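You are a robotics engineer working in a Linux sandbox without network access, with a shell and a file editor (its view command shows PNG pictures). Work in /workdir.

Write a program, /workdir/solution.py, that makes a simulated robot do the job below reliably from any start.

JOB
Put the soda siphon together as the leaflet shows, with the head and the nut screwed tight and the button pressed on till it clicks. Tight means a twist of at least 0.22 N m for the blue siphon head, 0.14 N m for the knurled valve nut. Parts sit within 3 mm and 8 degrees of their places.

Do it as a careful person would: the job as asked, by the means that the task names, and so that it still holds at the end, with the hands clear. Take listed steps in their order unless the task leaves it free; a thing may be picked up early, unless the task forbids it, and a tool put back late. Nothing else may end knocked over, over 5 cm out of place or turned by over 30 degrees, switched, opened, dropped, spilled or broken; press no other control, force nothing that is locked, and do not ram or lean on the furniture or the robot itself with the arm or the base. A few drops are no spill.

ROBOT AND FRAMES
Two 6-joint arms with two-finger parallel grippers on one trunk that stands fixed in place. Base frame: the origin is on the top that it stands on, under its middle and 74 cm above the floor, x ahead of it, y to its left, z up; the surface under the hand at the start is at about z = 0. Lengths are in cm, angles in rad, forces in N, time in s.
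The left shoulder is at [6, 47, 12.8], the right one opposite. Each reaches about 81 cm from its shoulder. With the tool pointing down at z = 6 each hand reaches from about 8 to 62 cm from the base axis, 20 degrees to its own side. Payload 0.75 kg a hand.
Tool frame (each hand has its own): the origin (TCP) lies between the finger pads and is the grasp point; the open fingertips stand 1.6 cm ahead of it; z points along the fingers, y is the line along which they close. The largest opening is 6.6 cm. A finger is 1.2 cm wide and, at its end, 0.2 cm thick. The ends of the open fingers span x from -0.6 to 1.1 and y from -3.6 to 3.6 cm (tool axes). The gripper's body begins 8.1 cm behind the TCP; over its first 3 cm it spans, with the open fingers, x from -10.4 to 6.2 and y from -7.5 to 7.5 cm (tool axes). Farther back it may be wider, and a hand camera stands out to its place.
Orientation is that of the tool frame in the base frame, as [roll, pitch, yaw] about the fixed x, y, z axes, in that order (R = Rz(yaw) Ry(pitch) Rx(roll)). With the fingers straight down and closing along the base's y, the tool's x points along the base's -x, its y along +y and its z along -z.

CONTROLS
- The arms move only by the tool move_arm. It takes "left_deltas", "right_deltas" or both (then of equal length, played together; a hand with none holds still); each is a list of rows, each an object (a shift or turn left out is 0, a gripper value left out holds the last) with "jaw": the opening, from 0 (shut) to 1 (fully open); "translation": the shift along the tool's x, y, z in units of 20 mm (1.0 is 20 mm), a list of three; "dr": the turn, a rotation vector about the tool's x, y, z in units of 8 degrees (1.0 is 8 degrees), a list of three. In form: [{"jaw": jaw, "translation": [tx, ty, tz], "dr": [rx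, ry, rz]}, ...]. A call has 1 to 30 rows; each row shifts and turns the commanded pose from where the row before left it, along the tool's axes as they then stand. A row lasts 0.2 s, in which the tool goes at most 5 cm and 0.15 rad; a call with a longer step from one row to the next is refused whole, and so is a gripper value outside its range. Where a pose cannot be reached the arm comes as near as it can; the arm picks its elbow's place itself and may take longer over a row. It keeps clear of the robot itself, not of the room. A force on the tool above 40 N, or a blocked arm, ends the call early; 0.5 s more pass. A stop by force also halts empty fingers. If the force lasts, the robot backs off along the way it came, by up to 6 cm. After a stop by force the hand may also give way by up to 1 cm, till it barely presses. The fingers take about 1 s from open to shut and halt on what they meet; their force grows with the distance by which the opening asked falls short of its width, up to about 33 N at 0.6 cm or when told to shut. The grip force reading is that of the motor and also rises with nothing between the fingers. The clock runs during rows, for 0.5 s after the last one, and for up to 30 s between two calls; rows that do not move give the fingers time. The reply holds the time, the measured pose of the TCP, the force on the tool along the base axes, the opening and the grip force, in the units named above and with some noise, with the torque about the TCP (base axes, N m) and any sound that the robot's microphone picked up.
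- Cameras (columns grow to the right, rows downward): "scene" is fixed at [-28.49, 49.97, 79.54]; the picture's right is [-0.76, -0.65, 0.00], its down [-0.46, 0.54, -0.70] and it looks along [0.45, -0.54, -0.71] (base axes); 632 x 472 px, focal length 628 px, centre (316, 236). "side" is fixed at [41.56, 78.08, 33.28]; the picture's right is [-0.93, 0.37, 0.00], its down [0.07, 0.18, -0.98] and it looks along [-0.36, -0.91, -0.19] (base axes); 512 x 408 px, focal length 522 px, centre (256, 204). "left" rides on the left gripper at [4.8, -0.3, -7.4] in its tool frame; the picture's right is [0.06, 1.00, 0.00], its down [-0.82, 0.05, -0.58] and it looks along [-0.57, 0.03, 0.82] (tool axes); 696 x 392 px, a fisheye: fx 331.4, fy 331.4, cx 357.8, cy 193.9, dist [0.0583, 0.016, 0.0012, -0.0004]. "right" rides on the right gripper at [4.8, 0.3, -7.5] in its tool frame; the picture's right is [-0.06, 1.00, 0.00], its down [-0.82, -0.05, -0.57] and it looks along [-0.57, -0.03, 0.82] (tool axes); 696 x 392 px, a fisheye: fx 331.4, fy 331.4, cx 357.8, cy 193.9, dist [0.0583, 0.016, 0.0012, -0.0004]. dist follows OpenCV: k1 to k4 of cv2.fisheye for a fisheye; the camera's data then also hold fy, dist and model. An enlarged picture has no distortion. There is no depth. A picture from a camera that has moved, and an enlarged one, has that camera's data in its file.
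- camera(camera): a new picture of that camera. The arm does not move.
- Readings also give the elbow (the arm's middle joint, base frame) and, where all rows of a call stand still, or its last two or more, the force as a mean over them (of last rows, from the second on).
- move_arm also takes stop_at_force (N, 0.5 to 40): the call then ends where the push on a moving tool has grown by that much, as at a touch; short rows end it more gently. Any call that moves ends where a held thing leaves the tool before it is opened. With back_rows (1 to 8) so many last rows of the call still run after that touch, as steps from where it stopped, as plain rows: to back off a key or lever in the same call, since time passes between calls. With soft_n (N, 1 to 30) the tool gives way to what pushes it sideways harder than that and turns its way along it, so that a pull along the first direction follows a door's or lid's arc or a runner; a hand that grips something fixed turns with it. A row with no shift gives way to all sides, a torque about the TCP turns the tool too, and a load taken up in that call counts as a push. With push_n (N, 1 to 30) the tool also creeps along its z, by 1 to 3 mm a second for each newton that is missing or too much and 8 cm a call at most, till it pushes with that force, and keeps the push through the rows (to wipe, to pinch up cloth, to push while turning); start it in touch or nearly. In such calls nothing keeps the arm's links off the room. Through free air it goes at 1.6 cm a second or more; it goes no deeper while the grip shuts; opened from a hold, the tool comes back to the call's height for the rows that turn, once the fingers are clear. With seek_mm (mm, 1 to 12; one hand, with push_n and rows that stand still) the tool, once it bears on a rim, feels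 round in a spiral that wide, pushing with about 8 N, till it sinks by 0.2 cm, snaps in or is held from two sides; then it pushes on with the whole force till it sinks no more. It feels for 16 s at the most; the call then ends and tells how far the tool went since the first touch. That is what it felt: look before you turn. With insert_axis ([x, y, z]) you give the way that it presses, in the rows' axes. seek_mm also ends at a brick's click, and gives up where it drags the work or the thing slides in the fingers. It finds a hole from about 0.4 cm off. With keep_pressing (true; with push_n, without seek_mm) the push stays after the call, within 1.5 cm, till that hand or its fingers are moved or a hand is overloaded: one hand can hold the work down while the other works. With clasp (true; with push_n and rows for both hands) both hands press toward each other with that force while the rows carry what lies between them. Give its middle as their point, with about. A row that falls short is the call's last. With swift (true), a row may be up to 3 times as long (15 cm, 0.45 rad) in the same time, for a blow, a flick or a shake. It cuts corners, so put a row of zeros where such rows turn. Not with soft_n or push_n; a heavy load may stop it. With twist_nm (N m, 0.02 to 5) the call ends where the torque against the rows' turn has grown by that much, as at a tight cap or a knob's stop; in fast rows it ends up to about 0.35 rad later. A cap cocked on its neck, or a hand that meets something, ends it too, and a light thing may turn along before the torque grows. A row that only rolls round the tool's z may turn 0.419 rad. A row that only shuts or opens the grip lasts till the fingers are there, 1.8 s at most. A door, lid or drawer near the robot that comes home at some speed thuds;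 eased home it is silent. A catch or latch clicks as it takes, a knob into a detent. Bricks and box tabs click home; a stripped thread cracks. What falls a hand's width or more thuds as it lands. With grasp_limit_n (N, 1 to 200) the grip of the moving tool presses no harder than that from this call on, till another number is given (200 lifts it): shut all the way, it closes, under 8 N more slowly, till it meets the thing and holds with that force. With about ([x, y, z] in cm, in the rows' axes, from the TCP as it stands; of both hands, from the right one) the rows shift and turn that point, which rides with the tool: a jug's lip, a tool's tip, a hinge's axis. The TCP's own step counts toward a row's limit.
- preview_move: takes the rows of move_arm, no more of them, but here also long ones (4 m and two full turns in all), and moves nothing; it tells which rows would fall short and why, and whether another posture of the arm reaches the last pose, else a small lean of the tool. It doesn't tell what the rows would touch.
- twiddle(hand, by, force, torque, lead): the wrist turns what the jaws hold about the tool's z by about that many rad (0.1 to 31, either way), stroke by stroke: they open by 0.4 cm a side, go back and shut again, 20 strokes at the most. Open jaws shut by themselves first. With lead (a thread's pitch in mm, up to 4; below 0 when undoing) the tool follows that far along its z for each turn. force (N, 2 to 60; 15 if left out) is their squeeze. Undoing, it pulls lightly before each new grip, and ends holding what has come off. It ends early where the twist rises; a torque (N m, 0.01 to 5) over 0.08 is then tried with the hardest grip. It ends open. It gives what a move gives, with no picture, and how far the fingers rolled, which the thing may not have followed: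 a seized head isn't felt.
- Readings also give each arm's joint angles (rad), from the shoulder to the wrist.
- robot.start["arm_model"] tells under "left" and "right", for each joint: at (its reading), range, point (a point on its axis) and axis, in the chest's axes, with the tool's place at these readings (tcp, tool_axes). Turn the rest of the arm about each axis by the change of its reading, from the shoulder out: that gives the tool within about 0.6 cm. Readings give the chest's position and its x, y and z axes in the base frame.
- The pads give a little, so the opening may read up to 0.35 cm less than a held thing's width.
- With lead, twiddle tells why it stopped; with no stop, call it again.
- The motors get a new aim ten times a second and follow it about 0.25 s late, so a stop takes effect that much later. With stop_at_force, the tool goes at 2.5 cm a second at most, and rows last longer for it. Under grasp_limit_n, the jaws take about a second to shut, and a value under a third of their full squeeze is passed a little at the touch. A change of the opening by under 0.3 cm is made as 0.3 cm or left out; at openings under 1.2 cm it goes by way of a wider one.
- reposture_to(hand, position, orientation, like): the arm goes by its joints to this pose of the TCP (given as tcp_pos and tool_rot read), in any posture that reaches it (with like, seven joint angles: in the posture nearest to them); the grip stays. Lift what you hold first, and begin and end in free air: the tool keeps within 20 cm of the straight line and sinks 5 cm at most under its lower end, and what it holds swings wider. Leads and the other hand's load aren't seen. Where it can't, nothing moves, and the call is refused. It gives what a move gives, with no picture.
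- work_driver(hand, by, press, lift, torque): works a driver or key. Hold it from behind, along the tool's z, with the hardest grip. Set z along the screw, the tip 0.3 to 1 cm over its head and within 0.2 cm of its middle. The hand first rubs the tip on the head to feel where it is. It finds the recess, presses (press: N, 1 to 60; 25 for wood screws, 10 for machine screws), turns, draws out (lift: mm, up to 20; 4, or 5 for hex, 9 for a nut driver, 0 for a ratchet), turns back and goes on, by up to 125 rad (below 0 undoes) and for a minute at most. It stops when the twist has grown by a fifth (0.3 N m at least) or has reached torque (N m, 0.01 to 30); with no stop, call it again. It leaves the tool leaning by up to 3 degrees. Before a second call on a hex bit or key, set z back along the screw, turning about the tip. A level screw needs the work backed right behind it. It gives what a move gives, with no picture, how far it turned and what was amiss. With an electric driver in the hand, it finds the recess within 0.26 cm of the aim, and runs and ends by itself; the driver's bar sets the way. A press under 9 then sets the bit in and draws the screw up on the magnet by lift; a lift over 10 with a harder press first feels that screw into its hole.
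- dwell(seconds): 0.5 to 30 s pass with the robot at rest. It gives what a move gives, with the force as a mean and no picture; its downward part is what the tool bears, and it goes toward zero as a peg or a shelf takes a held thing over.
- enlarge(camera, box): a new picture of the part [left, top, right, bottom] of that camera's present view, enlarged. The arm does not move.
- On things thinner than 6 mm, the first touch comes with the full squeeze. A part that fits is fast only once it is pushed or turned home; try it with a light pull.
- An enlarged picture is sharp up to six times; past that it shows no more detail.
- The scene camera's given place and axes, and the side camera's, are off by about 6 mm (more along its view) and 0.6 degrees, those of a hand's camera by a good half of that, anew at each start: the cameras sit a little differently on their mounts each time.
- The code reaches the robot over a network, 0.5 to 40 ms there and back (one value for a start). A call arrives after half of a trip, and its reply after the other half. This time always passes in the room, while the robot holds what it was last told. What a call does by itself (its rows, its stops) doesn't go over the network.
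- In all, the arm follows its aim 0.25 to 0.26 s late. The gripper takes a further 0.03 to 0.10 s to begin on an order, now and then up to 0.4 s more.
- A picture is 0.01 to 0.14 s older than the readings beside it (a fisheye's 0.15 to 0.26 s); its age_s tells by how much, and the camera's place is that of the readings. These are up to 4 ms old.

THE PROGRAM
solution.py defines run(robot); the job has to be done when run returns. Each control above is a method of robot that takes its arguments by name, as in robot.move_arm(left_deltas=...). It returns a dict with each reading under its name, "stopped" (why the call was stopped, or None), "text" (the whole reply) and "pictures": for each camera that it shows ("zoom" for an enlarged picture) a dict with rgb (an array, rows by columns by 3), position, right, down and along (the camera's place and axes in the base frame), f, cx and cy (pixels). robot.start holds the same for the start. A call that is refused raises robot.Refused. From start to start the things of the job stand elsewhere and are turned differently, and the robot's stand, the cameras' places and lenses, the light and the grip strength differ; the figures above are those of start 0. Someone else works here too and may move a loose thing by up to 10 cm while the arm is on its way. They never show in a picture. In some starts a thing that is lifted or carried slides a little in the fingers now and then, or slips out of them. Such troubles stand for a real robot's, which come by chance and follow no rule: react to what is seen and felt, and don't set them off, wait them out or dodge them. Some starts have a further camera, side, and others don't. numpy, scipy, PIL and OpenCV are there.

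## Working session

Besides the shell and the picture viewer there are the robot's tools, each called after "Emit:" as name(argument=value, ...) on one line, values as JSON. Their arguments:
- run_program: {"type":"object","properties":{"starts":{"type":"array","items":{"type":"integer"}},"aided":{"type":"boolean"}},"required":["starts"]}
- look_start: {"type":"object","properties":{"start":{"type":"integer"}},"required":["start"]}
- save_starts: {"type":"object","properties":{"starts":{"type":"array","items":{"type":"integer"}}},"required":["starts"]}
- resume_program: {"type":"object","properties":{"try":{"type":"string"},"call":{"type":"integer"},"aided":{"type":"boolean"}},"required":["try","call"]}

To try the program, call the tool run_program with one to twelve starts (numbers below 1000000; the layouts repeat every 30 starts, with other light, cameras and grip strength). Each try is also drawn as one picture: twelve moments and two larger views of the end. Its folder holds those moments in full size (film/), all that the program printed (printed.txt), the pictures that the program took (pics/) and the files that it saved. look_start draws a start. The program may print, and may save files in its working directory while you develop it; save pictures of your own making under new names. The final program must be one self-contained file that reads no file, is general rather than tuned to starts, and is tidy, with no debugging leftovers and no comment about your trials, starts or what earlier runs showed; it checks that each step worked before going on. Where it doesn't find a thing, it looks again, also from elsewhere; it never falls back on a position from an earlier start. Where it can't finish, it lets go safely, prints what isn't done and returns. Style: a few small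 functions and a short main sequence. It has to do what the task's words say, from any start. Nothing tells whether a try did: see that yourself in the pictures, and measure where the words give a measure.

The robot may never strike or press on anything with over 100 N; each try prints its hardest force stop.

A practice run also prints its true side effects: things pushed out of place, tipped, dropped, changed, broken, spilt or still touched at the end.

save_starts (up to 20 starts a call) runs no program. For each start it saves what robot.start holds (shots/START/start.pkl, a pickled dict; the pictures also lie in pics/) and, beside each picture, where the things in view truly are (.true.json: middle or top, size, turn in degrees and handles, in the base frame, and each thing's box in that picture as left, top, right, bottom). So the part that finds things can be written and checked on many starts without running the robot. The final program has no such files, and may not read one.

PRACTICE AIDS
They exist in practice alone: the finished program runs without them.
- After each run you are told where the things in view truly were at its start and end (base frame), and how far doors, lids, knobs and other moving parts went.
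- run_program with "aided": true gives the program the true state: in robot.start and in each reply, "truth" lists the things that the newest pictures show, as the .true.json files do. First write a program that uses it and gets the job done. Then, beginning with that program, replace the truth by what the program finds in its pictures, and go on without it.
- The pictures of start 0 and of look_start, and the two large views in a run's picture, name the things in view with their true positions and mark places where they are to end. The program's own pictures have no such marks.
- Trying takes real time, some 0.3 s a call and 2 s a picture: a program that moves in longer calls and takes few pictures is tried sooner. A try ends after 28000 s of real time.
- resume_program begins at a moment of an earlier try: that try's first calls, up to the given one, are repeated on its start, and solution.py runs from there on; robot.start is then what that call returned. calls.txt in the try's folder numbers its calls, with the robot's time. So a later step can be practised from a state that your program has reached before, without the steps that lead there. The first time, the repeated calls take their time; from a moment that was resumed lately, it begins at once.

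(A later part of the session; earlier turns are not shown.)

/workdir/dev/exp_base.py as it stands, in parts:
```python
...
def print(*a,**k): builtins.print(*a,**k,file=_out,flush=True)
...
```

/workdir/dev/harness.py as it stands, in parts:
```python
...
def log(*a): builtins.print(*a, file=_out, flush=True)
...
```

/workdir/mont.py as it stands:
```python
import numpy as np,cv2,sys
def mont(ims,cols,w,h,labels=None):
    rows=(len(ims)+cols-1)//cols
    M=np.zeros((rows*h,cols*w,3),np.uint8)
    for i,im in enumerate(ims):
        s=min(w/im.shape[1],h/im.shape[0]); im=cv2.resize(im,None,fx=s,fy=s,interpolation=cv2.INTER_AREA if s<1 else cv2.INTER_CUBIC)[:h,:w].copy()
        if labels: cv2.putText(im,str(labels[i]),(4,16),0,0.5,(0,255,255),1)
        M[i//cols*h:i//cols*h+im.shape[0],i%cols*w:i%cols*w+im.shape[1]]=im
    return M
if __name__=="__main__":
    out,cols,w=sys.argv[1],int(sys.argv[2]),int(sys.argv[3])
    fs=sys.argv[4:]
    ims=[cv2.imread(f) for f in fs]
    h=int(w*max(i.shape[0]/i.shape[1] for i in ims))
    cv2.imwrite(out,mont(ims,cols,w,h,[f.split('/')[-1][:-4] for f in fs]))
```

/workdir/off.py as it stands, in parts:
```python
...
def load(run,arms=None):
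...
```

```bash
cd /workdir; cat > calls.py <<'E'
import pickle,sys,numpy as np
run,side,a,b=sys.argv[1],sys.argv[2],int(sys.argv[3]),int(sys.argv[4])
for n,k,r in pickle.load(open('runs/'+run+'/log.pkl','rb')):
    if a<=k.get('n',0)<=b:
        print(k['n'],n,[ (x,len(v)) for x,v in k.items() if x.endswith('deltas')],r.get('time_s'),r.get(side+'_tcp_pos'),r.get(side+'_tool_rot'),'F',r.get(side+'_force'),'o',r.get(side+'_opening'),'q',r.get(side+'_joint angles'),r.get('heard') or '',(r.get('stopped') or '')[:60])
E
python3 calls.py 022_start62 right 460 472; grep -n "TROUBLE 465" runs/022_start62/out.txt | cut -c1-700;  sed -n '/\[642\]/,$p' runs/022_start62/out.txt | grep -v "gripped\|lifted\|CHECKPOINT" | sed 's/ er \[.*F \[/ F [/' | cut -c1-150
```

```text
460 move_arm [('right_deltas', 4)] 688.7 [19.78, -19.02, 18.88] [-3.096, 0.129, -0.503] F [1.5, 7.6, 23.5] o 4.68 q [1.03, -0.175, 0.0, 1.902, 0.133, 1.375, -1.63]  
461 move_arm [('right_deltas', 4)] 690.0 [19.98, -19.1, 18.8] [3.117, 0.133, -1.04] F [1.5, 3.5, 19.6] o 4.68 q [1.025, -0.175, 0.0, 1.906, 0.129, 1.372, -1.103]  
462 move_arm [('right_deltas', 1)] 690.8 [19.99, -19.1, 18.82] [3.117, 0.133, -1.044] F [-0.9, -3.0, 1.0] o 4.68 q [1.025, -0.175, 0.0, 1.904, 0.129, 1.372, -1.1]  
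463 move_arm [('right_deltas', 4)] 692.3 [19.99, -19.08, 18.83] [3.117, 0.133, -1.044] F [-1.4, -2.1, 0.6] o 6.56 q [1.025, -0.175, 0.0, 1.904, 0.131, 1.372, -1.1]  
464 move_arm [('right_deltas', 7)] 694.2 [19.97, -19.1, 23.71] [3.117, 0.134, -1.018] F [-0.9, 1.6, -8.1] o 6.56 q [1.023, -0.185, 0.0, 1.752, 0.129, 1.536, -1.105]  
465 move_arm [('right_deltas', 11)] 696.1 [11.83, -19.8, 23.1] [3.107, 0.156, -1.302] F [-4.5, -9.2, -7.7] o 6.58 q [1.279, -0.344, 0.0, 1.922, 0.112, 1.452, -0.569]  stopped in row 7 (right hand): the force on the tool passed 
466 move_arm [('right_deltas', 1)] 696.8 [11.85, -19.68, 23.33] [3.108, 0.16, -1.302] F [-2.6, -5.7, -8.3] o 6.56 q [1.279, -0.344, 0.0, 1.915, 0.113, 1.454, -0.571]  
467 move_arm [('right_deltas', 4)] 698.1 [11.85, -19.6, 23.43] [3.11, 0.162, -1.302] F [-0.2, -4.9, -6.8] o 6.56 q [1.279, -0.344, 0.0, 1.911, 0.113, 1.454, -0.569]  
468 move_arm [('right_deltas', 7)] 700.1 [11.62, -19.99, 28.68] [3.117, 0.161, -1.269] F [-1.7, -10.6, -10.7] o 6.56 q [1.288, -0.34, 0.0, 1.731, 0.108, 1.63, -0.574]  
469 move_arm [('right_deltas', 9)] 702.4 [3.22, -22.92, 17.97] [3.01, 0.026, -1.623] F [1.6, 13.2, 5.1] o 6.56 q [1.58, -0.398, 0.0, 2.136, 0.131, 1.372, 0.035]  
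470 reposture_to [] 703.1 [3.18, -23.09, 17.78] [3.011, 0.022, -1.623] F [0.1, 9.8, 3.7] o 6.56 q [1.581, -0.4, 0.0, 2.145, 0.131, 1.37, 0.037]  
471 camera [] None None None F None o None q None  
472 enlarge [] None None None F None o None q None  
265:TROUBLE 465 the right arm was stopped: stopped in row 7 (right hand): the force on the tool passed its limit at 40 N (the readings are from after the stop); the commanded pose is now the measured one {'bottle': ([18.6, -19.9, 9.7], 16), 'tube': ([18.1, -20.0, 11.2], 16), 'seal': ([16.1, -20.5, 18.9], 16), 'pin': ([4.0, -20.8, 6.4], 0), 'head': ([17.1, -21.6, 20.1], 16), 'nut': ([19.3, 20.6, 0.9], 0), 'button': ([26.8, 20.7, 0.8], 0), 'leaflet': ([-18.1, 4.2, 13.3], 0)}
[642] press 18 z 23.39 e [-0.04  0.12  0.73] Fz 24.4
[643] press 18 z 23.25 e [-0.01  0.11  0.74] Fz 25.0
[644] press 18 z 23.10 e [-0.01  0.14  0.74] Fz 25.3
[645] press 18 z 23.00 e [-0.01  0.16  0.79] Fz 25.5
[646] twist 0.55 z 20.77 j5 -2.21 Fz 24.1 Mz 0.14 o 2.98
[647] twist 0.55 z 20.78 j5 -1.66 Fz 23.8 Mz 0.17 o 3.0
[648] twist 0.55 z 20.76 j5 -1.12 Fz 23.2 Mz 0.24 o 3.0
[649] twist 0.15 z 20.76 j5 -0.97 Fz 17.7 Mz 0.18 o 3.0
[650] twist 0.15 z 20.75 j5 -0.81 Fz 15.2 Mz 0.18 o 3.0
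[651] twist 0.15 z 20.75 j5 -0.66 Fz 11.0 Mz 0.14 o 3.0
[652] twist 0.15 z 20.75 j5 -0.51 Fz 15.2 Mz 0.1 o 2.98
[653] twist 0.15 z 20.74 j5 -0.36 Fz 14.0 Mz 0.13 o 2.98
[654] twist 0.15 z 20.75 j5 -0.21 Fz 11.8 Mz 0.22 o 2.98
[655] press 28 z 22.98 e [-0.2  -0.07  1.32] Fz 34.7
[656] twist 0.15 z 20.76 j5 -0.08 Fz 32.0 Mz 0.49 o 2.98
look_down 662 [ 21.53 -18.95   0.03] [0.19 0.29 0.03] 0.51 terr [ 0.33  0.15 -0.02] tilt 0 21.4 [21.4, 23.1] 0 -89.0
[664] press 14 z 25.60 e [ 0.08 -0.03 -0.02] Fz 6.6
[665] press 14 z 25.28 e [-0.04  0.08 -0.03] Fz 8.0
[666] press 14 z 25.02 e [-0.09  0.16 -0.04] Fz 7.6
[667] press 14 z 24.71 e [ 0.1  -0.02 -0.08] Fz 7.1
[668] press 14 z 24.70 e [ 0.08 -0.03  0.2 ] Fz 8.4
[669] press 14 z 24.69 e [ 0.05 -0.    0.42] Fz 23.5
tamp nut miss -0.01 [21.4, 23.1] 0 [ 0.   0.  13.5]
find button 677 [26.5  20.5   0.82] [26.7  20.91 -0.08] [0. 0. 1.] 0.86 terr [-0.1   0.21 -0.06] tilt 0
move button left (np.float64(-0.8999859744554696), 0) [14.    0.    1.95] [-1.4  47.68  1.95  0.    0.  ]
pick button 680 left -0.9 0 [26.71 20.9  -0.15] [ 0.01 -0.01 -0.07] 0.9 terr [-0.09  0.2  -0.12] tilt 0
[683] at grip p [26.77 20.93  1.74] e [ 0.06  0.03 -0.06] F [3.3, -1.9, 7.6] M [0.35, 0.17, -0.1] o 6.56 0.0
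[689] press 9 z 2.46 e [-0.09 -0.03  0.16] Fz 6.5
[690] press 9 z 2.31 e [-0.05 -0.1   0.16] Fz 0.5
[691] press 9 z 2.02 e [ 0.02 -0.07  0.22] Fz 5.4
[692] press 9 z 1.87 e [-0.01 -0.07  0.23] Fz 6.4
[693] press 9 z 1.65 e [-0.02 -0.14  0.15] Fz 1.1
[693] put p [13.98 -0.14  1.65] e [-0.02 -0.14  0.15] F [-2.9, 18.1, 1.1] M [0.2, 0.11, 0.03] o 2.44 33.0
find button 701 [13.98 -0.13  0.82] [13.79 -0.1  -0.03] [0. 0. 1.] 0.62 terr [-0.21  0.2  -0.  ] tilt 0
pick button 704 right 0.7 0 [13.74 -0.07 -0.09] [-0.04  0.03 -0.06] 0.59 terr [-0.26  0.23 -0.06] tilt 0
[709] at grip p [13.75  0.05  1.88] e [0.01 0.12 0.02] F [-1.5, -2.3, -7.8] M [0.14, -0.09, 0.04] o 6.58 0.0
held button 714 [ 0.19 -0.08  2.27] [ 0.01  0.   -1.  ] was [ 0.09 -0.    1.97] [-0.  0. -1.] 0.92 terr [ 0.36  0.2  -0.18] tilt 0
stack 715 [ 21.54 -18.97  -0.  ] [ 0.01 -0.02 -0.  ] 0.58 terr [ 0.34  0.13 -0.05] tilt 0
[720] above p [ 21.52 -18.66  27.51] e [ 0.04  0.09 -0.02] F [0.2, 2.8, 7.6] M [-0.43, 0.14, 0.04] o 2.44 32.7
[721] press 13 z 27.30 e [ 0.1  -0.04 -0.01] Fz 6.0
[722] press 13 z 26.96 e [ 0.08  0.07 -0.05] Fz 8.4
[723] press 13 z 26.81 e [-0.07  0.03 -0.02] Fz 8.5
[724] press 13 z 26.69 e [-0.08  0.03  0.05] Fz 7.9
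[725] press 13 z 26.43 e [ 0.09 -0.05  0.  ] Fz 7.3
[726] press 13 z 26.21 e [-0.04  0.03  0.02] Fz 8.6
[727] press 13 z 26.17 e [-0.04  0.07  0.16] Fz 11.6
bears at 23.90 [24.0, 25.7] 1 [ 0.  0. 16.]
look_down 733 [ 21.57 -18.97  -0.02] [ 0.06 -0.08 -0.02] 0.59 terr [ 0.37  0.13 -0.07] tilt 0 23.900263987735872 [24.0, 25.7] 0 -89.0
[736] press 31 z 27.96 e [ 0.15 -0.    0.11] Fz 6.5
[737] press 31 z 27.33 e [ 0.08 -0.03 -0.02] Fz 9.1
[738] press 31 z 27.20 e [ 0.03 -0.01  0.35] Fz 13.7
[739] HEARD snap
[739] press 31 z 27.08 e [0.01 0.06 0.73] Fz 25.6
[740] press 31 z 27.08 e [0.01 0.06 0.95] Fz 31.8
tamp button miss -0.04 [23.9, 25.5] 1 [ 0.   0.1 15.9]
wall 1350 s cpu 60 s
```

```bash
cd /workdir; sed -n '/bears at 1\./,$p' runs/022_start63/out.txt | grep -v "gripped\|lifted\|CHECKPOINT\|press 13\|at grip" | sed 's/ er \[.*F \[/ F [/' | cut -c1-150 | head -230
```

```text
bears at 1.46 [1.5, 19.1] 0 [ 0.  -0.1  1.5]
find seal 247 [15.   -1.5   0.45] [14.85 -1.65 -0.03] [0. 0. 1.] 0.65 terr [-0.45  0.05 -0.08] tilt 0
pick seal 251 left -1.63 0 [15.01 -1.85 -0.09] [ 0.16 -0.2  -0.06] 0.67 terr [-0.29 -0.15 -0.14] tilt 0
held seal 260 [-0.05 -0.01  1.91] [ 0.02  0.01 -1.  ] was [ 0.03 -0.    1.7 ] [-0.  0. -1.] 0.6 terr [-0.35 -0.29 -0.32] tilt 0
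stack 261 [ 4.85 16.28 -0.05] [-0.02  0.2  -0.05] 0.49 terr [-0.45 -0.32 -0.1 ] tilt 0
[266] above p [ 4.85 16.17 21.63] e [-0.   -0.12  0.06] F [0.6, -0.5, 6.7] M [0.38, 0.07, -0.05] o 2.64 5.5
bears at 19.72 [20.0, 20.9] 1 [-0.1 -0.2 11.7]
[267] twist 0.40 z 19.52 j5 0.01 Fz 5.4 Mz 0.03 o 2.64
[268] press 8 z 21.33 e [-0.13 -0.05 -0.09] Fz 4.9
[269] press 8 z 21.16 e [ 0.15 -0.07 -0.11] Fz 5.6
[270] press 8 z 21.11 e [ 0.11 -0.04 -0.01] Fz 6.3
bears at 19.20 [19.5, 20.4] 1 [ 0.1  0.  11.2]
[271] twist 0.40 z 19.17 j5 -0.38 Fz 5.4 Mz 0.03 o 2.64
[272] press 8 z 20.91 e [-0.08 -0.02 -0.06] Fz 2.3
[273] press 8 z 20.71 e [-0.05  0.   -0.03] Fz 5.3
[274] press 8 z 20.61 e [0.   0.01 0.03] Fz 6.5
bears at 18.70 [19.0, 19.9] 1 [ 0.   0.  10.7]
look_down 280 [ 4.87 16.35  0.03] [0.02 0.06 0.03] 0.61 terr [-0.43 -0.25 -0.02] tilt 0 18.700242694534953 [18.6, 19.9] 7 -25.0
[283] press 31 z 21.90 e [ 0.   -0.09 -0.  ] Fz 7.0
[284] press 31 z 21.39 e [-0.02 -0.   -0.01] Fz 7.3
[285] press 31 z 21.07 e [ 0.01 -0.13  0.17] Fz 18.3
[286] press 31 z 20.84 e [-0.01 -0.19  0.44] Fz 22.3
[287] press 31 z 20.58 e [-0.03 -0.16  0.54] Fz 23.1
[288] press 31 z 20.43 e [-0.04 -0.17  0.72] Fz 27.0
[289] press 31 z 20.42 e [-0.03 -0.17  0.88] Fz 29.7
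tamp seal miss -0.08 [17.9, 18.9] 1 [ 0.  -0.2  9.6]
find head 297 [  2.5 -15.    3.3] [  3.75 -17.89   3.41] [-0.45  0.85 -0.27] 0.66 terr [1.16 0.61 0.92] tilt 105
move head right (np.float64(2.061713579421524), 0) [14.29 -1.44  3.67] [ 1.39 46.31  3.67 -0.52  0.  ]
pick head 300 right 2.06 0 [  3.78 -17.92   3.42] [ 0.03 -0.03  0.01] 0.64 terr [1.18 0.58 0.94] tilt 105
[311] press 9 z 4.09 e [ 0.06 -0.    0.08] Fz 7.2
[312] press 9 z 4.08 e [0.08 0.01 0.22] Fz 10.0
[312] put p [14.37 -1.43  4.08] e [0.08 0.01 0.22] F [-1.1, 3.2, 10.0] M [-0.33, 0.14, 0.02] o 4.69 32.8
find head 320 [15.55 -0.04  2.56] [13.8  -2.32  3.2 ] [ 0.62  0.74 -0.28] 0.79 terr [ 1.13 -1.1   0.67] tilt 105
move head left (np.float64(4.015466131318784), 0.92) [16.57  1.65  2.59] [-1.34 46.57  2.59  1.48 -0.72]
pick head 323 left 4.02 0.92 [13.96 -2.3   3.23] [0.17 0.02 0.03] 0.69 terr [ 1.29 -1.05  0.76] tilt 105
[333] press 9 z 2.99 e [0.11 0.03 0.08] Fz 1.2
[334] press 9 z 2.72 e [ 0.12 -0.05  0.14] Fz 6.3
[335] press 9 z 2.70 e [-0.   -0.15  0.26] Fz 8.9
[335] put p [16.57  1.49  2.7 ] e [-0.   -0.15  0.26] F [8.9, -10.9, 8.9] M [0.22, 0.43, -0.25] o 4.71 33.0
find head 342 [16.21  1.42  3.3 ] [16.26  1.64 -0.01] [0. 0. 1.] 0.66 terr [-0.04  1.64 -0.01] tilt 0
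pick head 345 left -1.35 0 [16.29  1.61  0.01] [ 0.02 -0.03  0.02] 0.68 terr [-0.01  1.61  0.01] tilt 0
held head 356 [0.17 0.18 2.49] [-0.02 -0.   -1.  ] was [0.17 0.   2.37] [-0. -0. -1.] 0.67 terr [-1.98 -1.34 -0.04] tilt 0
stack 357 [ 4.7  16.41 -0.05] [-0.17  0.06 -0.05] 0.62 terr [-0.6  -0.19 -0.1 ] tilt 0
[358] above p [ 4.93 16.42 22.18] e [ 0.01 -0.03  0.04] F [2.3, 12.8, -6.7] M [0.36, 0.08, -0.02] o 4.73 32.2
bears at 16.86 [16.9, 23.5] 0 [ 1.3  1.2 11.4]
[368] twist 0.55 z 16.80 j5 2.16 Fz 16.2 Mz 0.06 o 4.71
[369] twist 0.55 z 16.78 j5 1.62 Fz 15.8 Mz 0.09 o 4.71
[370] twist 0.55 z 16.75 j5 1.07 Fz 17.3 Mz 0.05 o 4.69
[371] twist 0.55 z 16.73 j5 0.51 Fz 14.8 Mz 0.05 o 4.69
[372] twist 0.55 z 16.71 j5 -0.04 Fz 13.5 Mz 0.05 o 4.69
[373] twist 0.55 z 16.66 j5 -0.59 Fz 12.4 Mz 0.07 o 4.69
[374] twist 0.55 z 16.65 j5 -1.15 Fz 5.8 Mz 0.05 o 4.69
[375] twist 0.55 z 16.64 j5 -1.69 Fz 5.0 Mz 0.06 o 4.69
[376] twist 0.55 z 16.62 j5 -2.24 Fz 3.9 Mz 0.11 o 4.69
[377] twist 0.55 z 16.59 j5 -2.79 Fz 4.9 Mz 0.11 o 4.69
look_down 385 [ 4.6  16.39 -0.02] [ 0.02  0.2  -0.02] 0.63 terr [-0.6  -0.11 -0.07] tilt 0 16.63739434389838 [16.6, 23.2] 0 -30.0
[388] press 18 z 18.95 e [ 0.14 -0.14  0.34] Fz 18.9
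[389] twist 0.55 z 16.53 j5 2.21 Fz 12.1 Mz 0.06 o 4.8
[390] twist 0.55 z 16.51 j5 1.66 Fz 12.3 Mz 0.09 o 4.8
[391] twist 0.55 z 16.49 j5 1.10 Fz 11.0 Mz 0.07 o 4.8
[392] twist 0.55 z 16.49 j5 0.55 Fz 10.6 Mz 0.06 o 4.8
[393] twist 0.55 z 16.45 j5 0.01 Fz 7.7 Mz 0.06 o 4.8
[394] twist 0.55 z 16.40 j5 -0.54 Fz 11.5 Mz 0.08 o 4.8
[395] twist 0.55 z 16.36 j5 -1.09 Fz 12.1 Mz 0.09 o 4.8
[396] twist 0.55 z 16.29 j5 -1.64 Fz 14.5 Mz 0.02 o 4.8
[397] twist 0.55 z 16.24 j5 -2.19 Fz 17.6 Mz 0.11 o 4.8
[398] twist 0.55 z 16.22 j5 -2.74 Fz 20.0 Mz 0.09 o 4.8
look_down 405 [ 4.54 16.2   0.  ] [-0.02  0.07  0.  ] 0.65 terr [-0.46 -0.1  -0.05] tilt 0 16.37478868779676 [16.4, 23.0] 0 -34.0
[411] press 18 z 18.77 e [ 0.02 -0.09  0.54] Fz 20.4
[412] twist 0.55 z 16.32 j5 0.71 Fz 14.7 Mz 0.07 o 4.8
[413] twist 0.55 z 16.27 j5 0.15 Fz 9.2 Mz 0.05 o 4.8
[414] twist 0.55 z 16.22 j5 -0.40 Fz 12.4 Mz 0.11 o 4.77
[415] twist 0.55 z 16.18 j5 -0.95 Fz 7.5 Mz 0.11 o 4.75
[416] twist 0.55 z 16.15 j5 -1.50 Fz 9.9 Mz 0.08 o 4.75
[417] twist 0.55 z 16.11 j5 -2.04 Fz 15.8 Mz 0.11 o 4.75
[418] twist 0.55 z 16.06 j5 -2.59 Fz 13.0 Mz 0.05 o 4.75
[419] twist 0.26 z 16.03 j5 -2.84 Fz 21.2 Mz 0.1 o 4.75
look_down 427 [ 4.38 16.19 -0.  ] [-0.18  0.23 -0.  ] 0.64 terr [-0.62 -0.11 -0.05] tilt 0 16.1785757475077 [16.2, 22.8] 0 -34.0
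[433] press 18 z 18.69 e [ 0.03 -0.28  0.66] Fz 24.0
[434] twist 0.55 z 16.18 j5 2.22 Fz 23.5 Mz 0.06 o 4.66
[435] twist 0.55 z 16.13 j5 1.67 Fz 23.4 Mz 0.13 o 4.66
[436] twist 0.55 z 16.10 j5 1.12 Fz 24.7 Mz 0.1 o 4.66
[437] twist 0.55 z 16.06 j5 0.57 Fz 20.3 Mz 0.1 o 4.66
[438] twist 0.55 z 16.01 j5 0.02 Fz 19.1 Mz 0.13 o 4.66
[439] twist 0.55 z 15.97 j5 -0.53 Fz 21.1 Mz 0.11 o 4.66
[440] twist 0.55 z 15.94 j5 -1.08 Fz 18.5 Mz 0.15 o 4.66
[441] twist 0.55 z 15.75 j5 -1.62 Fz 13.6 Mz 0.42 o 4.66
find pin 448 [20.5  15.5   6.35] [20.54 15.71  3.99] [0. 0. 1.] 0.88 terr [-0.46 -0.09 -0.06] tilt 0
pick pin 451 left -0.9 0 [20.61 15.77  3.98] [ 0.07  0.07 -0.01] 0.88 terr [-0.39 -0.03 -0.07] tilt 0
held pin 461 [ 0.23 -0.01  4.72] [ 0. -0. -1.] was [0.22 0.01 4.72] [-0.01 -0.   -1.  ] 0.88 terr [-0.44 -0.21  0.  ] tilt 0
stack 462 [ 4.43 16.12  0.  ] [-0.03  0.05  0.  ] 0.62 terr [-0.47 -0.18 -0.05] tilt 0
[467] above p [ 4.44 15.86 27.87] e [-0.08 -0.03 -0.05] F [-0.3, -2.8, -7.8] M [-0.35, -0.13, 0.01] o 0.46 32.6
bears at 20.15 [20.2, 24.9] 0 [ 0.   0.  13.8]
find nut 489 [ 23.5  -37.5    0.85] [ 23.54 -37.51  -0.02] [0. 0. 1.] 0.6 terr [ 0.04  0.19 -0.07] tilt 0
move nut right (np.float64(0.0260061735023433), 0) [14.   -0.    1.95] [ 1.4  47.68  1.95  0.    0.  ]
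pick nut 492 right 0.03 0 [ 23.54 -37.56  -0.01] [ 0.   -0.04  0.  ] 0.66 terr [ 0.04  0.14 -0.06] tilt 0
[500] press 9 z 2.36 e [-0.03  0.07  0.06] Fz 5.7
[501] press 9 z 2.26 e [-0.04  0.04  0.11] Fz 5.5
[502] press 9 z 2.15 e [-0.07  0.03  0.15] Fz 6.0
[503] press 9 z 1.99 e [0.01 0.02 0.14] Fz 5.5
[504] press 9 z 1.93 e [-0.    0.04  0.23] Fz 7.6
[504] put p [14.    0.04  1.93] e [-0.    0.04  0.23] F [-0.1, 0.2, 7.6] M [-0.22, 0.04, 0.02] o 3.08 33.4
find nut 512 [13.99 -0.03  0.85] [14.18 -0.13  0.01] [0. 0. 1.] 0.66 terr [-0.32 -0.13 -0.04] tilt 0
pick nut 515 left -0.69 0 [14.19 -0.08  0.  ] [ 0.01  0.05 -0.  ] 0.63 terr [-0.31 -0.08 -0.05] tilt 0
held nut 525 [-0.14  0.14  1.97] [ 0.01  0.   -1.  ] was [-0.03  0.    1.92] [ 0. -0. -1.] 0.61 terr [-0.58 -0.1   0.02] tilt 1
stack 526 [ 4.31 16.22  0.09] [-0.14  0.18  0.09] 0.62 terr [-0.59 -0.08  0.04] tilt 0
[531] above p [ 4.33 16.01 27.45] e [-0.05 -0.04  0.03] F [0.9, 0.6, -6.3] M [0.36, -0.12, -0.02] o 3.06 32.9
bears at 22.56 [22.5, 24.3] 1 [-0.1  0.  14.6]
[546] twist 0.40 z 22.10 j5 2.31 Fz 4.9 Mz 0.04 o 3.01
bears at 21.84 [21.9, 23.6] 0 [ 0.   0.  13.9]
[549] press 18 z 23.80 e [ 0.06 -0.09  0.6 ] Fz 22.3
[550] twist 0.55 z 21.79 j5 1.75 Fz 18.9 Mz 0.05 o 3.01
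[551] twist 0.55 z 21.74 j5 1.21 Fz 20.1 Mz 0.07 o 3.01
[552] twist 0.55 z 21.74 j5 0.66 Fz 12.9 Mz 0.07 o 3.01
[553] twist 0.55 z 21.69 j5 0.11 Fz 13.2 Mz 0.1 o 2.99
[554] twist 0.55 z 21.70 j5 -0.44 Fz 15.2 Mz 0.08 o 2.99
[555] twist 0.55 z 21.65 j5 -0.98 Fz 17.3 Mz 0.11 o 3.01
[556] twist 0.55 z 21.61 j5 -1.54 Fz 18.3 Mz 0.12 o 2.99
[557] twist 0.55 z 21.61 j5 -2.09 Fz 21.0 Mz 0.14 o 2.99
[558] twist 0.55 z 21.57 j5 -2.64 Fz 13.3 Mz 0.05 o 2.99
[559] twist 0.20 z 21.56 j5 -2.85 Fz 17.7 Mz 0.08 o 2.99
look_down 566 [ 4.46 16.27 -0.02] [ 0.02  0.44 -0.02] 0.64 terr [-0.54 -0.13 -0.07] tilt 0 21.776989244122802 [21.7, 23.4] 0 -55.0
[570] press 18 z 23.70 e [ 0.17 -0.15  0.47] Fz 23.9
[571] twist 0.55 z 21.74 j5 2.21 Fz 18.2 Mz 0.07 o 3.04
[572] twist 0.55 z 21.73 j5 1.67 Fz 14.8 Mz 0.06 o 3.01
[573] twist 0.55 z 21.71 j5 1.12 Fz 15.1 Mz 0.1 o 3.01
[574] twist 0.55 z 21.67 j5 0.57 Fz 16.2 Mz 0.08 o 3.01
[575] twist 0.55 z 21.65 j5 0.02 Fz 15.7 Mz 0.06 o 3.01
[576] twist 0.55 z 21.61 j5 -0.53 Fz 15.5 Mz 0.02 o 3.01
[577] twist 0.55 z 21.59 j5 -1.08 Fz 14.9 Mz 0.1 o 3.01
[578] twist 0.55 z 21.58 j5 -1.63 Fz 17.7 Mz 0.07 o 3.01
[579] twist 0.55 z 21.54 j5 -2.19 Fz 12.0 Mz 0.08 o 3.01
[580] twist 0.55 z 21.53 j5 -2.73 Fz 12.6 Mz 0.08 o 3.01
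look_down 587 [ 4.45 16.28 -0.01] [-0.06  0.2  -0.01] 0.66 terr [-0.55 -0.12 -0.06] tilt 0 21.645686416071975 [21.6, 23.3] 0 -56.0
[591] press 18 z 23.66 e [ 0.13 -0.11  0.56] Fz 16.0
[592] press 18 z 23.64 e [ 0.15 -0.13  0.7 ] Fz 25.8
[593] twist 0.55 z 21.62 j5 2.21 Fz 17.3 Mz 0.08 o 3.08
[594] twist 0.55 z 21.58 j5 1.66 Fz 20.0 Mz 0.06 o 3.08
[595] twist 0.55 z 21.55 j5 1.11 Fz 21.3 Mz 0.05 o 3.08
[596] twist 0.55 z 21.53 j5 0.56 Fz 20.5 Mz 0.08 o 3.08
[597] twist 0.55 z 21.48 j5 0.01 Fz 16.2 Mz 0.06 o 3.08
[598] twist 0.55 z 21.46 j5 -0.55 Fz 15.2 Mz 0.08 o 3.08
[599] twist 0.55 z 21.44 j5 -1.09 Fz 16.8 Mz 0.12 o 3.08
[600] twist 0.55 z 21.43 j5 -1.65 Fz 10.7 Mz 0.06 o 3.08
[601] twist 0.55 z 21.40 j5 -2.19 Fz 18.0 Mz 0.06 o 3.08
[602] twist 0.55 z 21.35 j5 -2.75 Fz 18.9 Mz 0.08 o 3.08
look_down 609 [ 4.41 16.25 -0.02] [-0.18  0.15 -0.02] 0.67 terr [-0.59 -0.15 -0.07] tilt 0 21.514383588021147 [21.5, 23.2] 0 -56.0
[613] press 18 z 23.49 e [ 0.16 -0.18  0.52] Fz 24.3
[614] twist 0.55 z 21.53 j5 2.22 Fz 18.8 Mz 0.06 o 3.01
[615] twist 0.55 z 21.52 j5 1.68 Fz 14.2 Mz 0.08 o 3.01
[616] twist 0.55 z 21.50 j5 1.12 Fz 11.3 Mz 0.06 o 3.01
[617] twist 0.55 z 21.48 j5 0.57 Fz 10.9 Mz 0.07 o 3.01
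[618] twist 0.55 z 21.41 j5 0.03 Fz 15.2 Mz 0.19 o 3.01
[619] press 23 z 23.34 e [ 0.12 -0.23  0.77] Fz 26.1
[620] twist 0.15 z 21.40 j5 -0.12 Fz 16.5 Mz 0.29 o 3.01
look_down 626 [ 4.49 16.18  0.02] [-0.04  0.19  0.02] 0.69 terr [-0.51 -0.22 -0.03] tilt 0 21.4 [21.4, 23.1] 0 -70.0
[629] press 14 z 25.42 e [-0.04 -0.01  0.02] Fz 6.5
[630] press 14 z 25.07 e [ 0.   -0.06 -0.02] Fz 6.8
[631] press 14 z 24.84 e [ 0.01 -0.03  0.05] Fz 7.3
[632] press 14 z 24.71 e [-0.01 -0.02  0.2 ] Fz 10.5
[633] press 14 z 24.72 e [ 0.   -0.03  0.37] Fz 16.2
tamp nut miss 0.02 [21.4, 23.1] 0 [ 0.   0.  13.5]
find button 641 [ 17.5  -32.5    0.82] [ 17.13 -32.38  -0.08] [0. 0. 1.] 0.97 terr [-0.07  0.02 -0.05] tilt 0
move button right (np.float64(2.8002665762107553), 0.3) [13.95 -0.29  2.06] [ 1.4  47.38  2.06  0.    0.3 ]
pick button 644 right 2.8 0.3 [ 17.08 -32.55  -0.06] [-0.05 -0.18  0.01] 0.85 terr [-0.12 -0.15 -0.04] tilt 0
[653] press 9 z 2.51 e [0.02 0.02 0.1 ] Fz 5.2
[654] press 9 z 2.39 e [-0.01  0.15  0.14] Fz 2.1
[655] press 9 z 2.11 e [-0.05  0.07  0.15] Fz 4.9
[656] press 9 z 1.92 e [-0.01  0.03  0.13] Fz 5.9
[656] put p [13.94 -0.26  1.92] e [-0.01  0.03  0.13] F [-1.1, 3.7, 5.9] M [-0.35, 0.0, 0.02] o 2.46 32.5
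find button 664 [14.    0.04  0.82] [14.26 -0.   -0.04] [0. 0. 1.] 0.85 terr [-0.24 -0.1  -0.02] tilt 0
pick button 667 left -0.69 0 [14.28  0.07 -0.11] [ 0.03  0.08 -0.06] 0.88 terr [-0.22 -0.03 -0.08] tilt 0
held button 676 [ 0.02 -0.04  2.04] [ 0.01 -0.01 -1.  ] was [0.02 0.   1.88] [-0. -0. -1.] 0.88 terr [-0.4  -0.24 -0.18] tilt 0
stack 677 [ 4.48 16.12 -0.01] [-0.   -0.06 -0.01] 0.75 terr [-0.52 -0.28 -0.06] tilt 0
[682] above p [ 4.67 16.08 27.57] e [ 0.14 -0.01  0.07] F [1.8, 12.0, -8.9] M [-0.24, 0.06, -0.05] o 2.49 33.2
bears at 23.84 [24.0, 25.6] 0 [-0.1 -0.1 16. ]
look_down 696 [ 4.51 16.14  0.05] [0.06 0.14 0.05] 0.61 terr [-0.49 -0.26  0.  ] tilt 0 23.837162423939414 [24.0, 25.7] 0 -70.0
[701] press 31 z 27.86 e [ 0.13 -0.01  0.07] Fz 7.3
[702] press 31 z 27.25 e [-0.   -0.12 -0.04] Fz 17.2
[703] press 31 z 27.26 e [-0.02  0.09  0.47] Fz 13.6
[704] HEARD snap
[704] press 31 z 27.14 e [ 0.06 -0.01  0.86] Fz 29.6
[705] press 31 z 27.15 e [ 0.07 -0.01  1.01] Fz 34.0
tamp button miss 0.03 [23.8, 25.6] 1 [-0.1 -0.1 15.9]
wall 1279 s cpu 60 s
```

```bash
cd /workdir; cat > t11.py <<'E'
from off import *
import re
for run,side in (('022_start62','right'),('022_start63','left')):
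    L={k['n']:r for n,k,r in pickle.load(open(f'runs/{run}/log.pkl','rb')) if 'n' in k}
    out=[];last=0
    for l in open(f'runs/{run}/out.txt'):
        m=re.match(r'\[(\d+)\] twist',l)
        if m and int(m[1])>330:
            n=int(m[1]);r=L[n];R=Rotation.from_euler('xyz',r[side+'_tool_rot']).as_matrix()
            if n>last+3: out.append('\n%d:'%n)
            last=n
            out.append('%.2f(%d)'%(-np.array(r[side+'_moment'])@R[:,2],r[side+'_force'][2]))
    print(run,' '.join(out))
E
python3 t11.py
```

```text
022_start62 
335: 0.04(5) 0.06(23) 0.04(18) 0.06(26) 0.05(27) 0.09(32) 0.09(36) 0.14(30) 0.09(22) 0.10(30) 0.13(30) 0.11(28) 0.13(27) 0.13(26) 0.12(23) 0.15(22) 0.15(16) 0.14(16) 0.13(16) 0.16(17) 0.17(20) 0.13(16) 0.12(20) 0.10(17) 0.14(20) 0.14(21) 0.13(18) 0.19(23) 0.14(20) 0.11(17) 0.13(23) 0.14(25) 
386: 0.10(18) 0.10(22) 0.15(24) 0.08(23) 0.08(20) 0.11(17) 0.06(18) 0.09(17) 0.15(22) 0.08(20) 0.09(14) 0.06(11) 0.13(16) 0.12(18) 
416: 0.18(24) 0.08(21) 0.14(24) 0.15(23) 0.12(19) 0.05(18) 0.11(15) 0.12(19) 0.18(15) 0.13(16) 
437: 0.05(11) 0.06(6) 0.10(12) 0.11(15) 0.09(16) 0.10(13) 0.07(14) 0.06(18) 
459: 0.09(17) 0.12(23) 0.46(19) 
570: -0.01(4) 
574: 0.00(20) 0.05(21) 0.06(22) 0.06(19) 0.08(19) 0.06(17) 0.04(10) 0.07(2) 0.06(3) 0.11(9) 
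595: 0.06(18) 0.05(16) 0.05(21) 0.03(18) 0.06(15) 0.06(12) 0.07(12) 0.10(11) 0.11(5) 0.08(1) 
618: 0.05(20) 0.04(24) 0.06(21) 0.05(16) 0.07(12) 0.04(14) 0.04(12) 0.09(10) 0.08(6) 0.04(8) 
646: 0.12(24) 0.16(23) 0.22(23) 0.16(17) 0.17(15) 0.17(11) 0.11(15) 0.16(14) 0.25(11) 0.40(32)
022_start63 
368: 0.04(16) 0.08(15) 0.03(17) 0.05(14) 0.04(13) 0.08(12) 0.05(5) 0.07(5) 0.12(3) 0.12(4) 
389: 0.07(12) 0.09(12) 0.08(11) 0.07(10) 0.08(7) 0.11(11) 0.09(12) 0.01(14) 0.12(17) 0.10(20) 
412: 0.08(14) 0.06(9) 0.12(12) 0.13(7) 0.09(9) 0.11(15) 0.06(13) 0.10(21) 
434: 0.07(23) 0.13(23) 0.09(24) 0.12(20) 0.15(19) 0.11(21) 0.17(18) 0.43(13) 
546: 0.04(4) 
550: 0.06(18) 0.07(20) 0.09(12) 0.11(13) 0.09(15) 0.10(17) 0.10(18) 0.12(21) 0.04(13) 0.07(17) 
571: 0.07(18) 0.06(14) 0.10(15) 0.09(16) 0.07(15) 0.04(15) 0.11(14) 0.06(17) 0.08(12) 0.09(12) 
593: 0.07(17) 0.06(20) 0.03(21) 0.07(20) 0.06(16) 0.08(15) 0.12(16) 0.06(10) 0.06(18) 0.08(18) 
614: 0.06(18) 0.08(14) 0.08(11) 0.09(10) 0.19(15) 0.29(16)
```

```bash
cd /workdir; python3 calls.py 022_start62 right 203 207 | cut -c1-150; python3 calls.py 022_start62 right 219 222 | cut -c1-150;  python3 calls.py 022_start62 right 243 246 | cut -c1-150; python3 - <<'E'
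import pickle
L=pickle.load(open('/workdir/runs/021_start48/log.pkl','rb'))
last=None
for n,k,r in L:
    for t in r.get('truth') or []:
        if 'button' in t['name'] and (t['centre'],t['yaw'])!=last: last=(t['centre'],t['yaw']); print(k.get('n'),last)
E
ls runs/022_start62/pics | head -80 | tr '\n' ' '
```

```text
203 move_arm [('right_deltas', 2)] 296.5 [4.43, -7.26, 3.13] [3.034, 0.606, -1.28] F [-3.1, 6.3, 4.3] o 6.58 q [1.445, 0.129, 0.0, 2.281, 1.035, 0.389
204 move_arm [('right_deltas', 4)] 302.6 [4.31, -7.4, 3.11] [3.035, 0.606, -1.262] F [0.8, 1.7, 7.5] o 5.22 q [1.443, 0.127, 0.0, 2.285, 1.038, 0.4, -
205 move_arm [('right_deltas', 1)] 304.4 [4.33, -7.4, 3.12] [3.035, 0.604, -1.265] F [1.0, 0.0, -3.3] o 3.42 q [1.445, 0.127, 0.0, 2.283, 1.033, 0.398
206 move_arm [('right_deltas', 4)] 306.5 [4.33, -7.38, 3.15] [3.04, 0.607, -1.257] F [-1.0, 3.7, -0.8] o 6.6 q [1.443, 0.126, 0.0, 2.285, 1.037, 0.398
207 move_arm [('right_deltas', 7)] 308.5 [5.26, -9.77, 7.37] [3.026, 0.613, -1.257] F [0.9, 13.8, -4.8] o 6.6 q [1.391, -0.042, 0.0, 2.316, 0.845, 0.5
219 move_arm [('right_deltas', 2)] 324.4 [4.43, -7.31, 3.12] [3.04, 0.606, -1.269] F [2.4, 14.2, -2.7] o 6.58 q [1.447, 0.126, 0.0, 2.283, 1.031, 0.38
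220 move_arm [('right_deltas', 4)] 328.5 [4.19, -7.5, 3.19] [3.053, 0.611, -1.246] F [0.2, 8.1, -0.3] o 2.74 q [1.452, 0.12, 0.0, 2.293, 1.045, 0.384,
221 move_arm [('right_deltas', 7)] 330.4 [4.23, -7.33, 5.91] [3.037, 0.609, -1.258] F [-2.2, 1.3, -11.7] o 2.74 q [1.445, 0.054, 0.0, 2.257, 0.864, 0.
222 move_arm [('right_deltas', 23)] 335.8 [9.8, -7.92, 6.44] [-3.075, 0.629, 0.22] F [7.1, 16.0, -3.8] o 2.72 q [1.203, 0.41, 0.0, 1.698, 0.564, 1.388
243 move_arm [('right_deltas', 2)] 362.3 [9.36, -8.8, 2.49] [3.04, 0.037, -1.6] F [0.0, 1.0, -6.9] o 6.6 q [1.428, 0.267, 0.0, 1.939, 0.133, 0.915, -0
244 move_arm [('right_deltas', 4)] 366.4 [9.55, -8.56, 2.7] [3.04, 0.045, -1.609] F [1.0, -0.2, -1.8] o 2.76 q [1.424, 0.265, 0.0, 1.934, 0.134, 0.913
245 move_arm [('right_deltas', 7)] 368.4 [9.18, -8.77, 5.47] [3.033, 0.042, -1.592] F [-0.4, 0.9, -9.1] o 2.76 q [1.429, 0.211, 0.0, 1.906, 0.133, 1.0
246 move_arm [('right_deltas', 24)] 373.7 [19.29, -16.61, 24.3] [3.016, 0.056, -1.735] F [6.5, 13.0, 3.1] o 2.76 q [1.077, -0.103, 0.0, 1.648, 0.136, 
None ([12.1, 27.0, 0.8], -118.0)
28 ([12.0, 27.0, 3.8], -118.0)
29 ([12.7, 0.1, 4.0], 81.0)
31 ([12.4, 0.1, 1.6], 81.0)
32 ([12.4, 0.1, 1.4], 81.0)
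33 ([12.5, -0.2, 1.3], 81.0)
34 ([12.4, 0.0, 0.9], 81.0)
35 ([12.4, 0.0, 0.8], 81.0)
36 ([12.5, 0.0, 0.9], 81.0)
37 ([12.5, 0.0, 0.8], 81.0)
47 ([14.8, 9.6, 0.8], 78.0)
68 ([14.6, 9.7, 0.9], 77.0)
69 ([14.7, 9.6, 3.5], 76.0)
70 ([20.1, -18.5, 28.6], 80.0)
71 ([20.1, -18.6, 28.6], 80.0)
73 ([20.1, -18.6, 28.7], 80.0)
74 ([20.2, -21.4, 26.4], 79.0)
75 ([20.0, -21.4, 26.4], 80.0)
76 ([20.0, -21.5, 25.9], 80.0)
77 ([20.0, -21.4, 25.6], 80.0)
78 ([20.0, -21.4, 25.4], 80.0)
79 ([20.0, -21.4, 25.2], 80.0)
80 ([20.1, -21.5, 25.1], 79.0)
81 ([20.0, -21.4, 24.8], 79.0)
82 ([20.0, -21.3, 24.8], 79.0)
84 ([20.0, -21.4, 24.8], 80.0)
94 ([20.0, -21.3, 24.7], 80.0)
000_left.json 000_left.png 000_right.json 000_right.png 000_scene.json 000_scene.png 000_side.json 000_side.png 010_left.json 010_left.png 014_left.json 014_left.png 018_left.json 018_left.png 022_left.json 022_left.png 026_left.json 026_left.png 029_left.json 029_left.png 033_left.json 033_left.png 037_left.json 037_left.png 045_right.json 045_right.png 049_right.json 049_right.png 053_right.json 053_right.png 057_right.json 057_right.png 061_right.json 061_right.png 064_right.json 064_right.png 068_right.json 068_right.png 072_right.json 072_right.png 080_right.json 080_right.png 081_zoom.json 081_zoom.png 085_zoom.json 085_zoom.png 103_right.json 103_right.png 104_zoom.json 104_zoom.png 108_right.json 108_right.png 109_zoom.json 109_zoom.png 112_zoom.json 112_zoom.png 120_zoom.json 120_zoom.png 121_zoom.json 121_zoom.png 144_zoom.json 144_zoom.png 145_zoom.json 145_zoom.png 178_zoom.json 178_zoom.png 179_zoom.json 179_zoom.png 197_zoom.json 197_zoom.png 198_zoom.json 198_zoom.png 226_right.json 226_right.png 227_zoom.json 227_zoom.png 230_zoom.json 230_zoom.png 243_right.json 243_right.png 
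```

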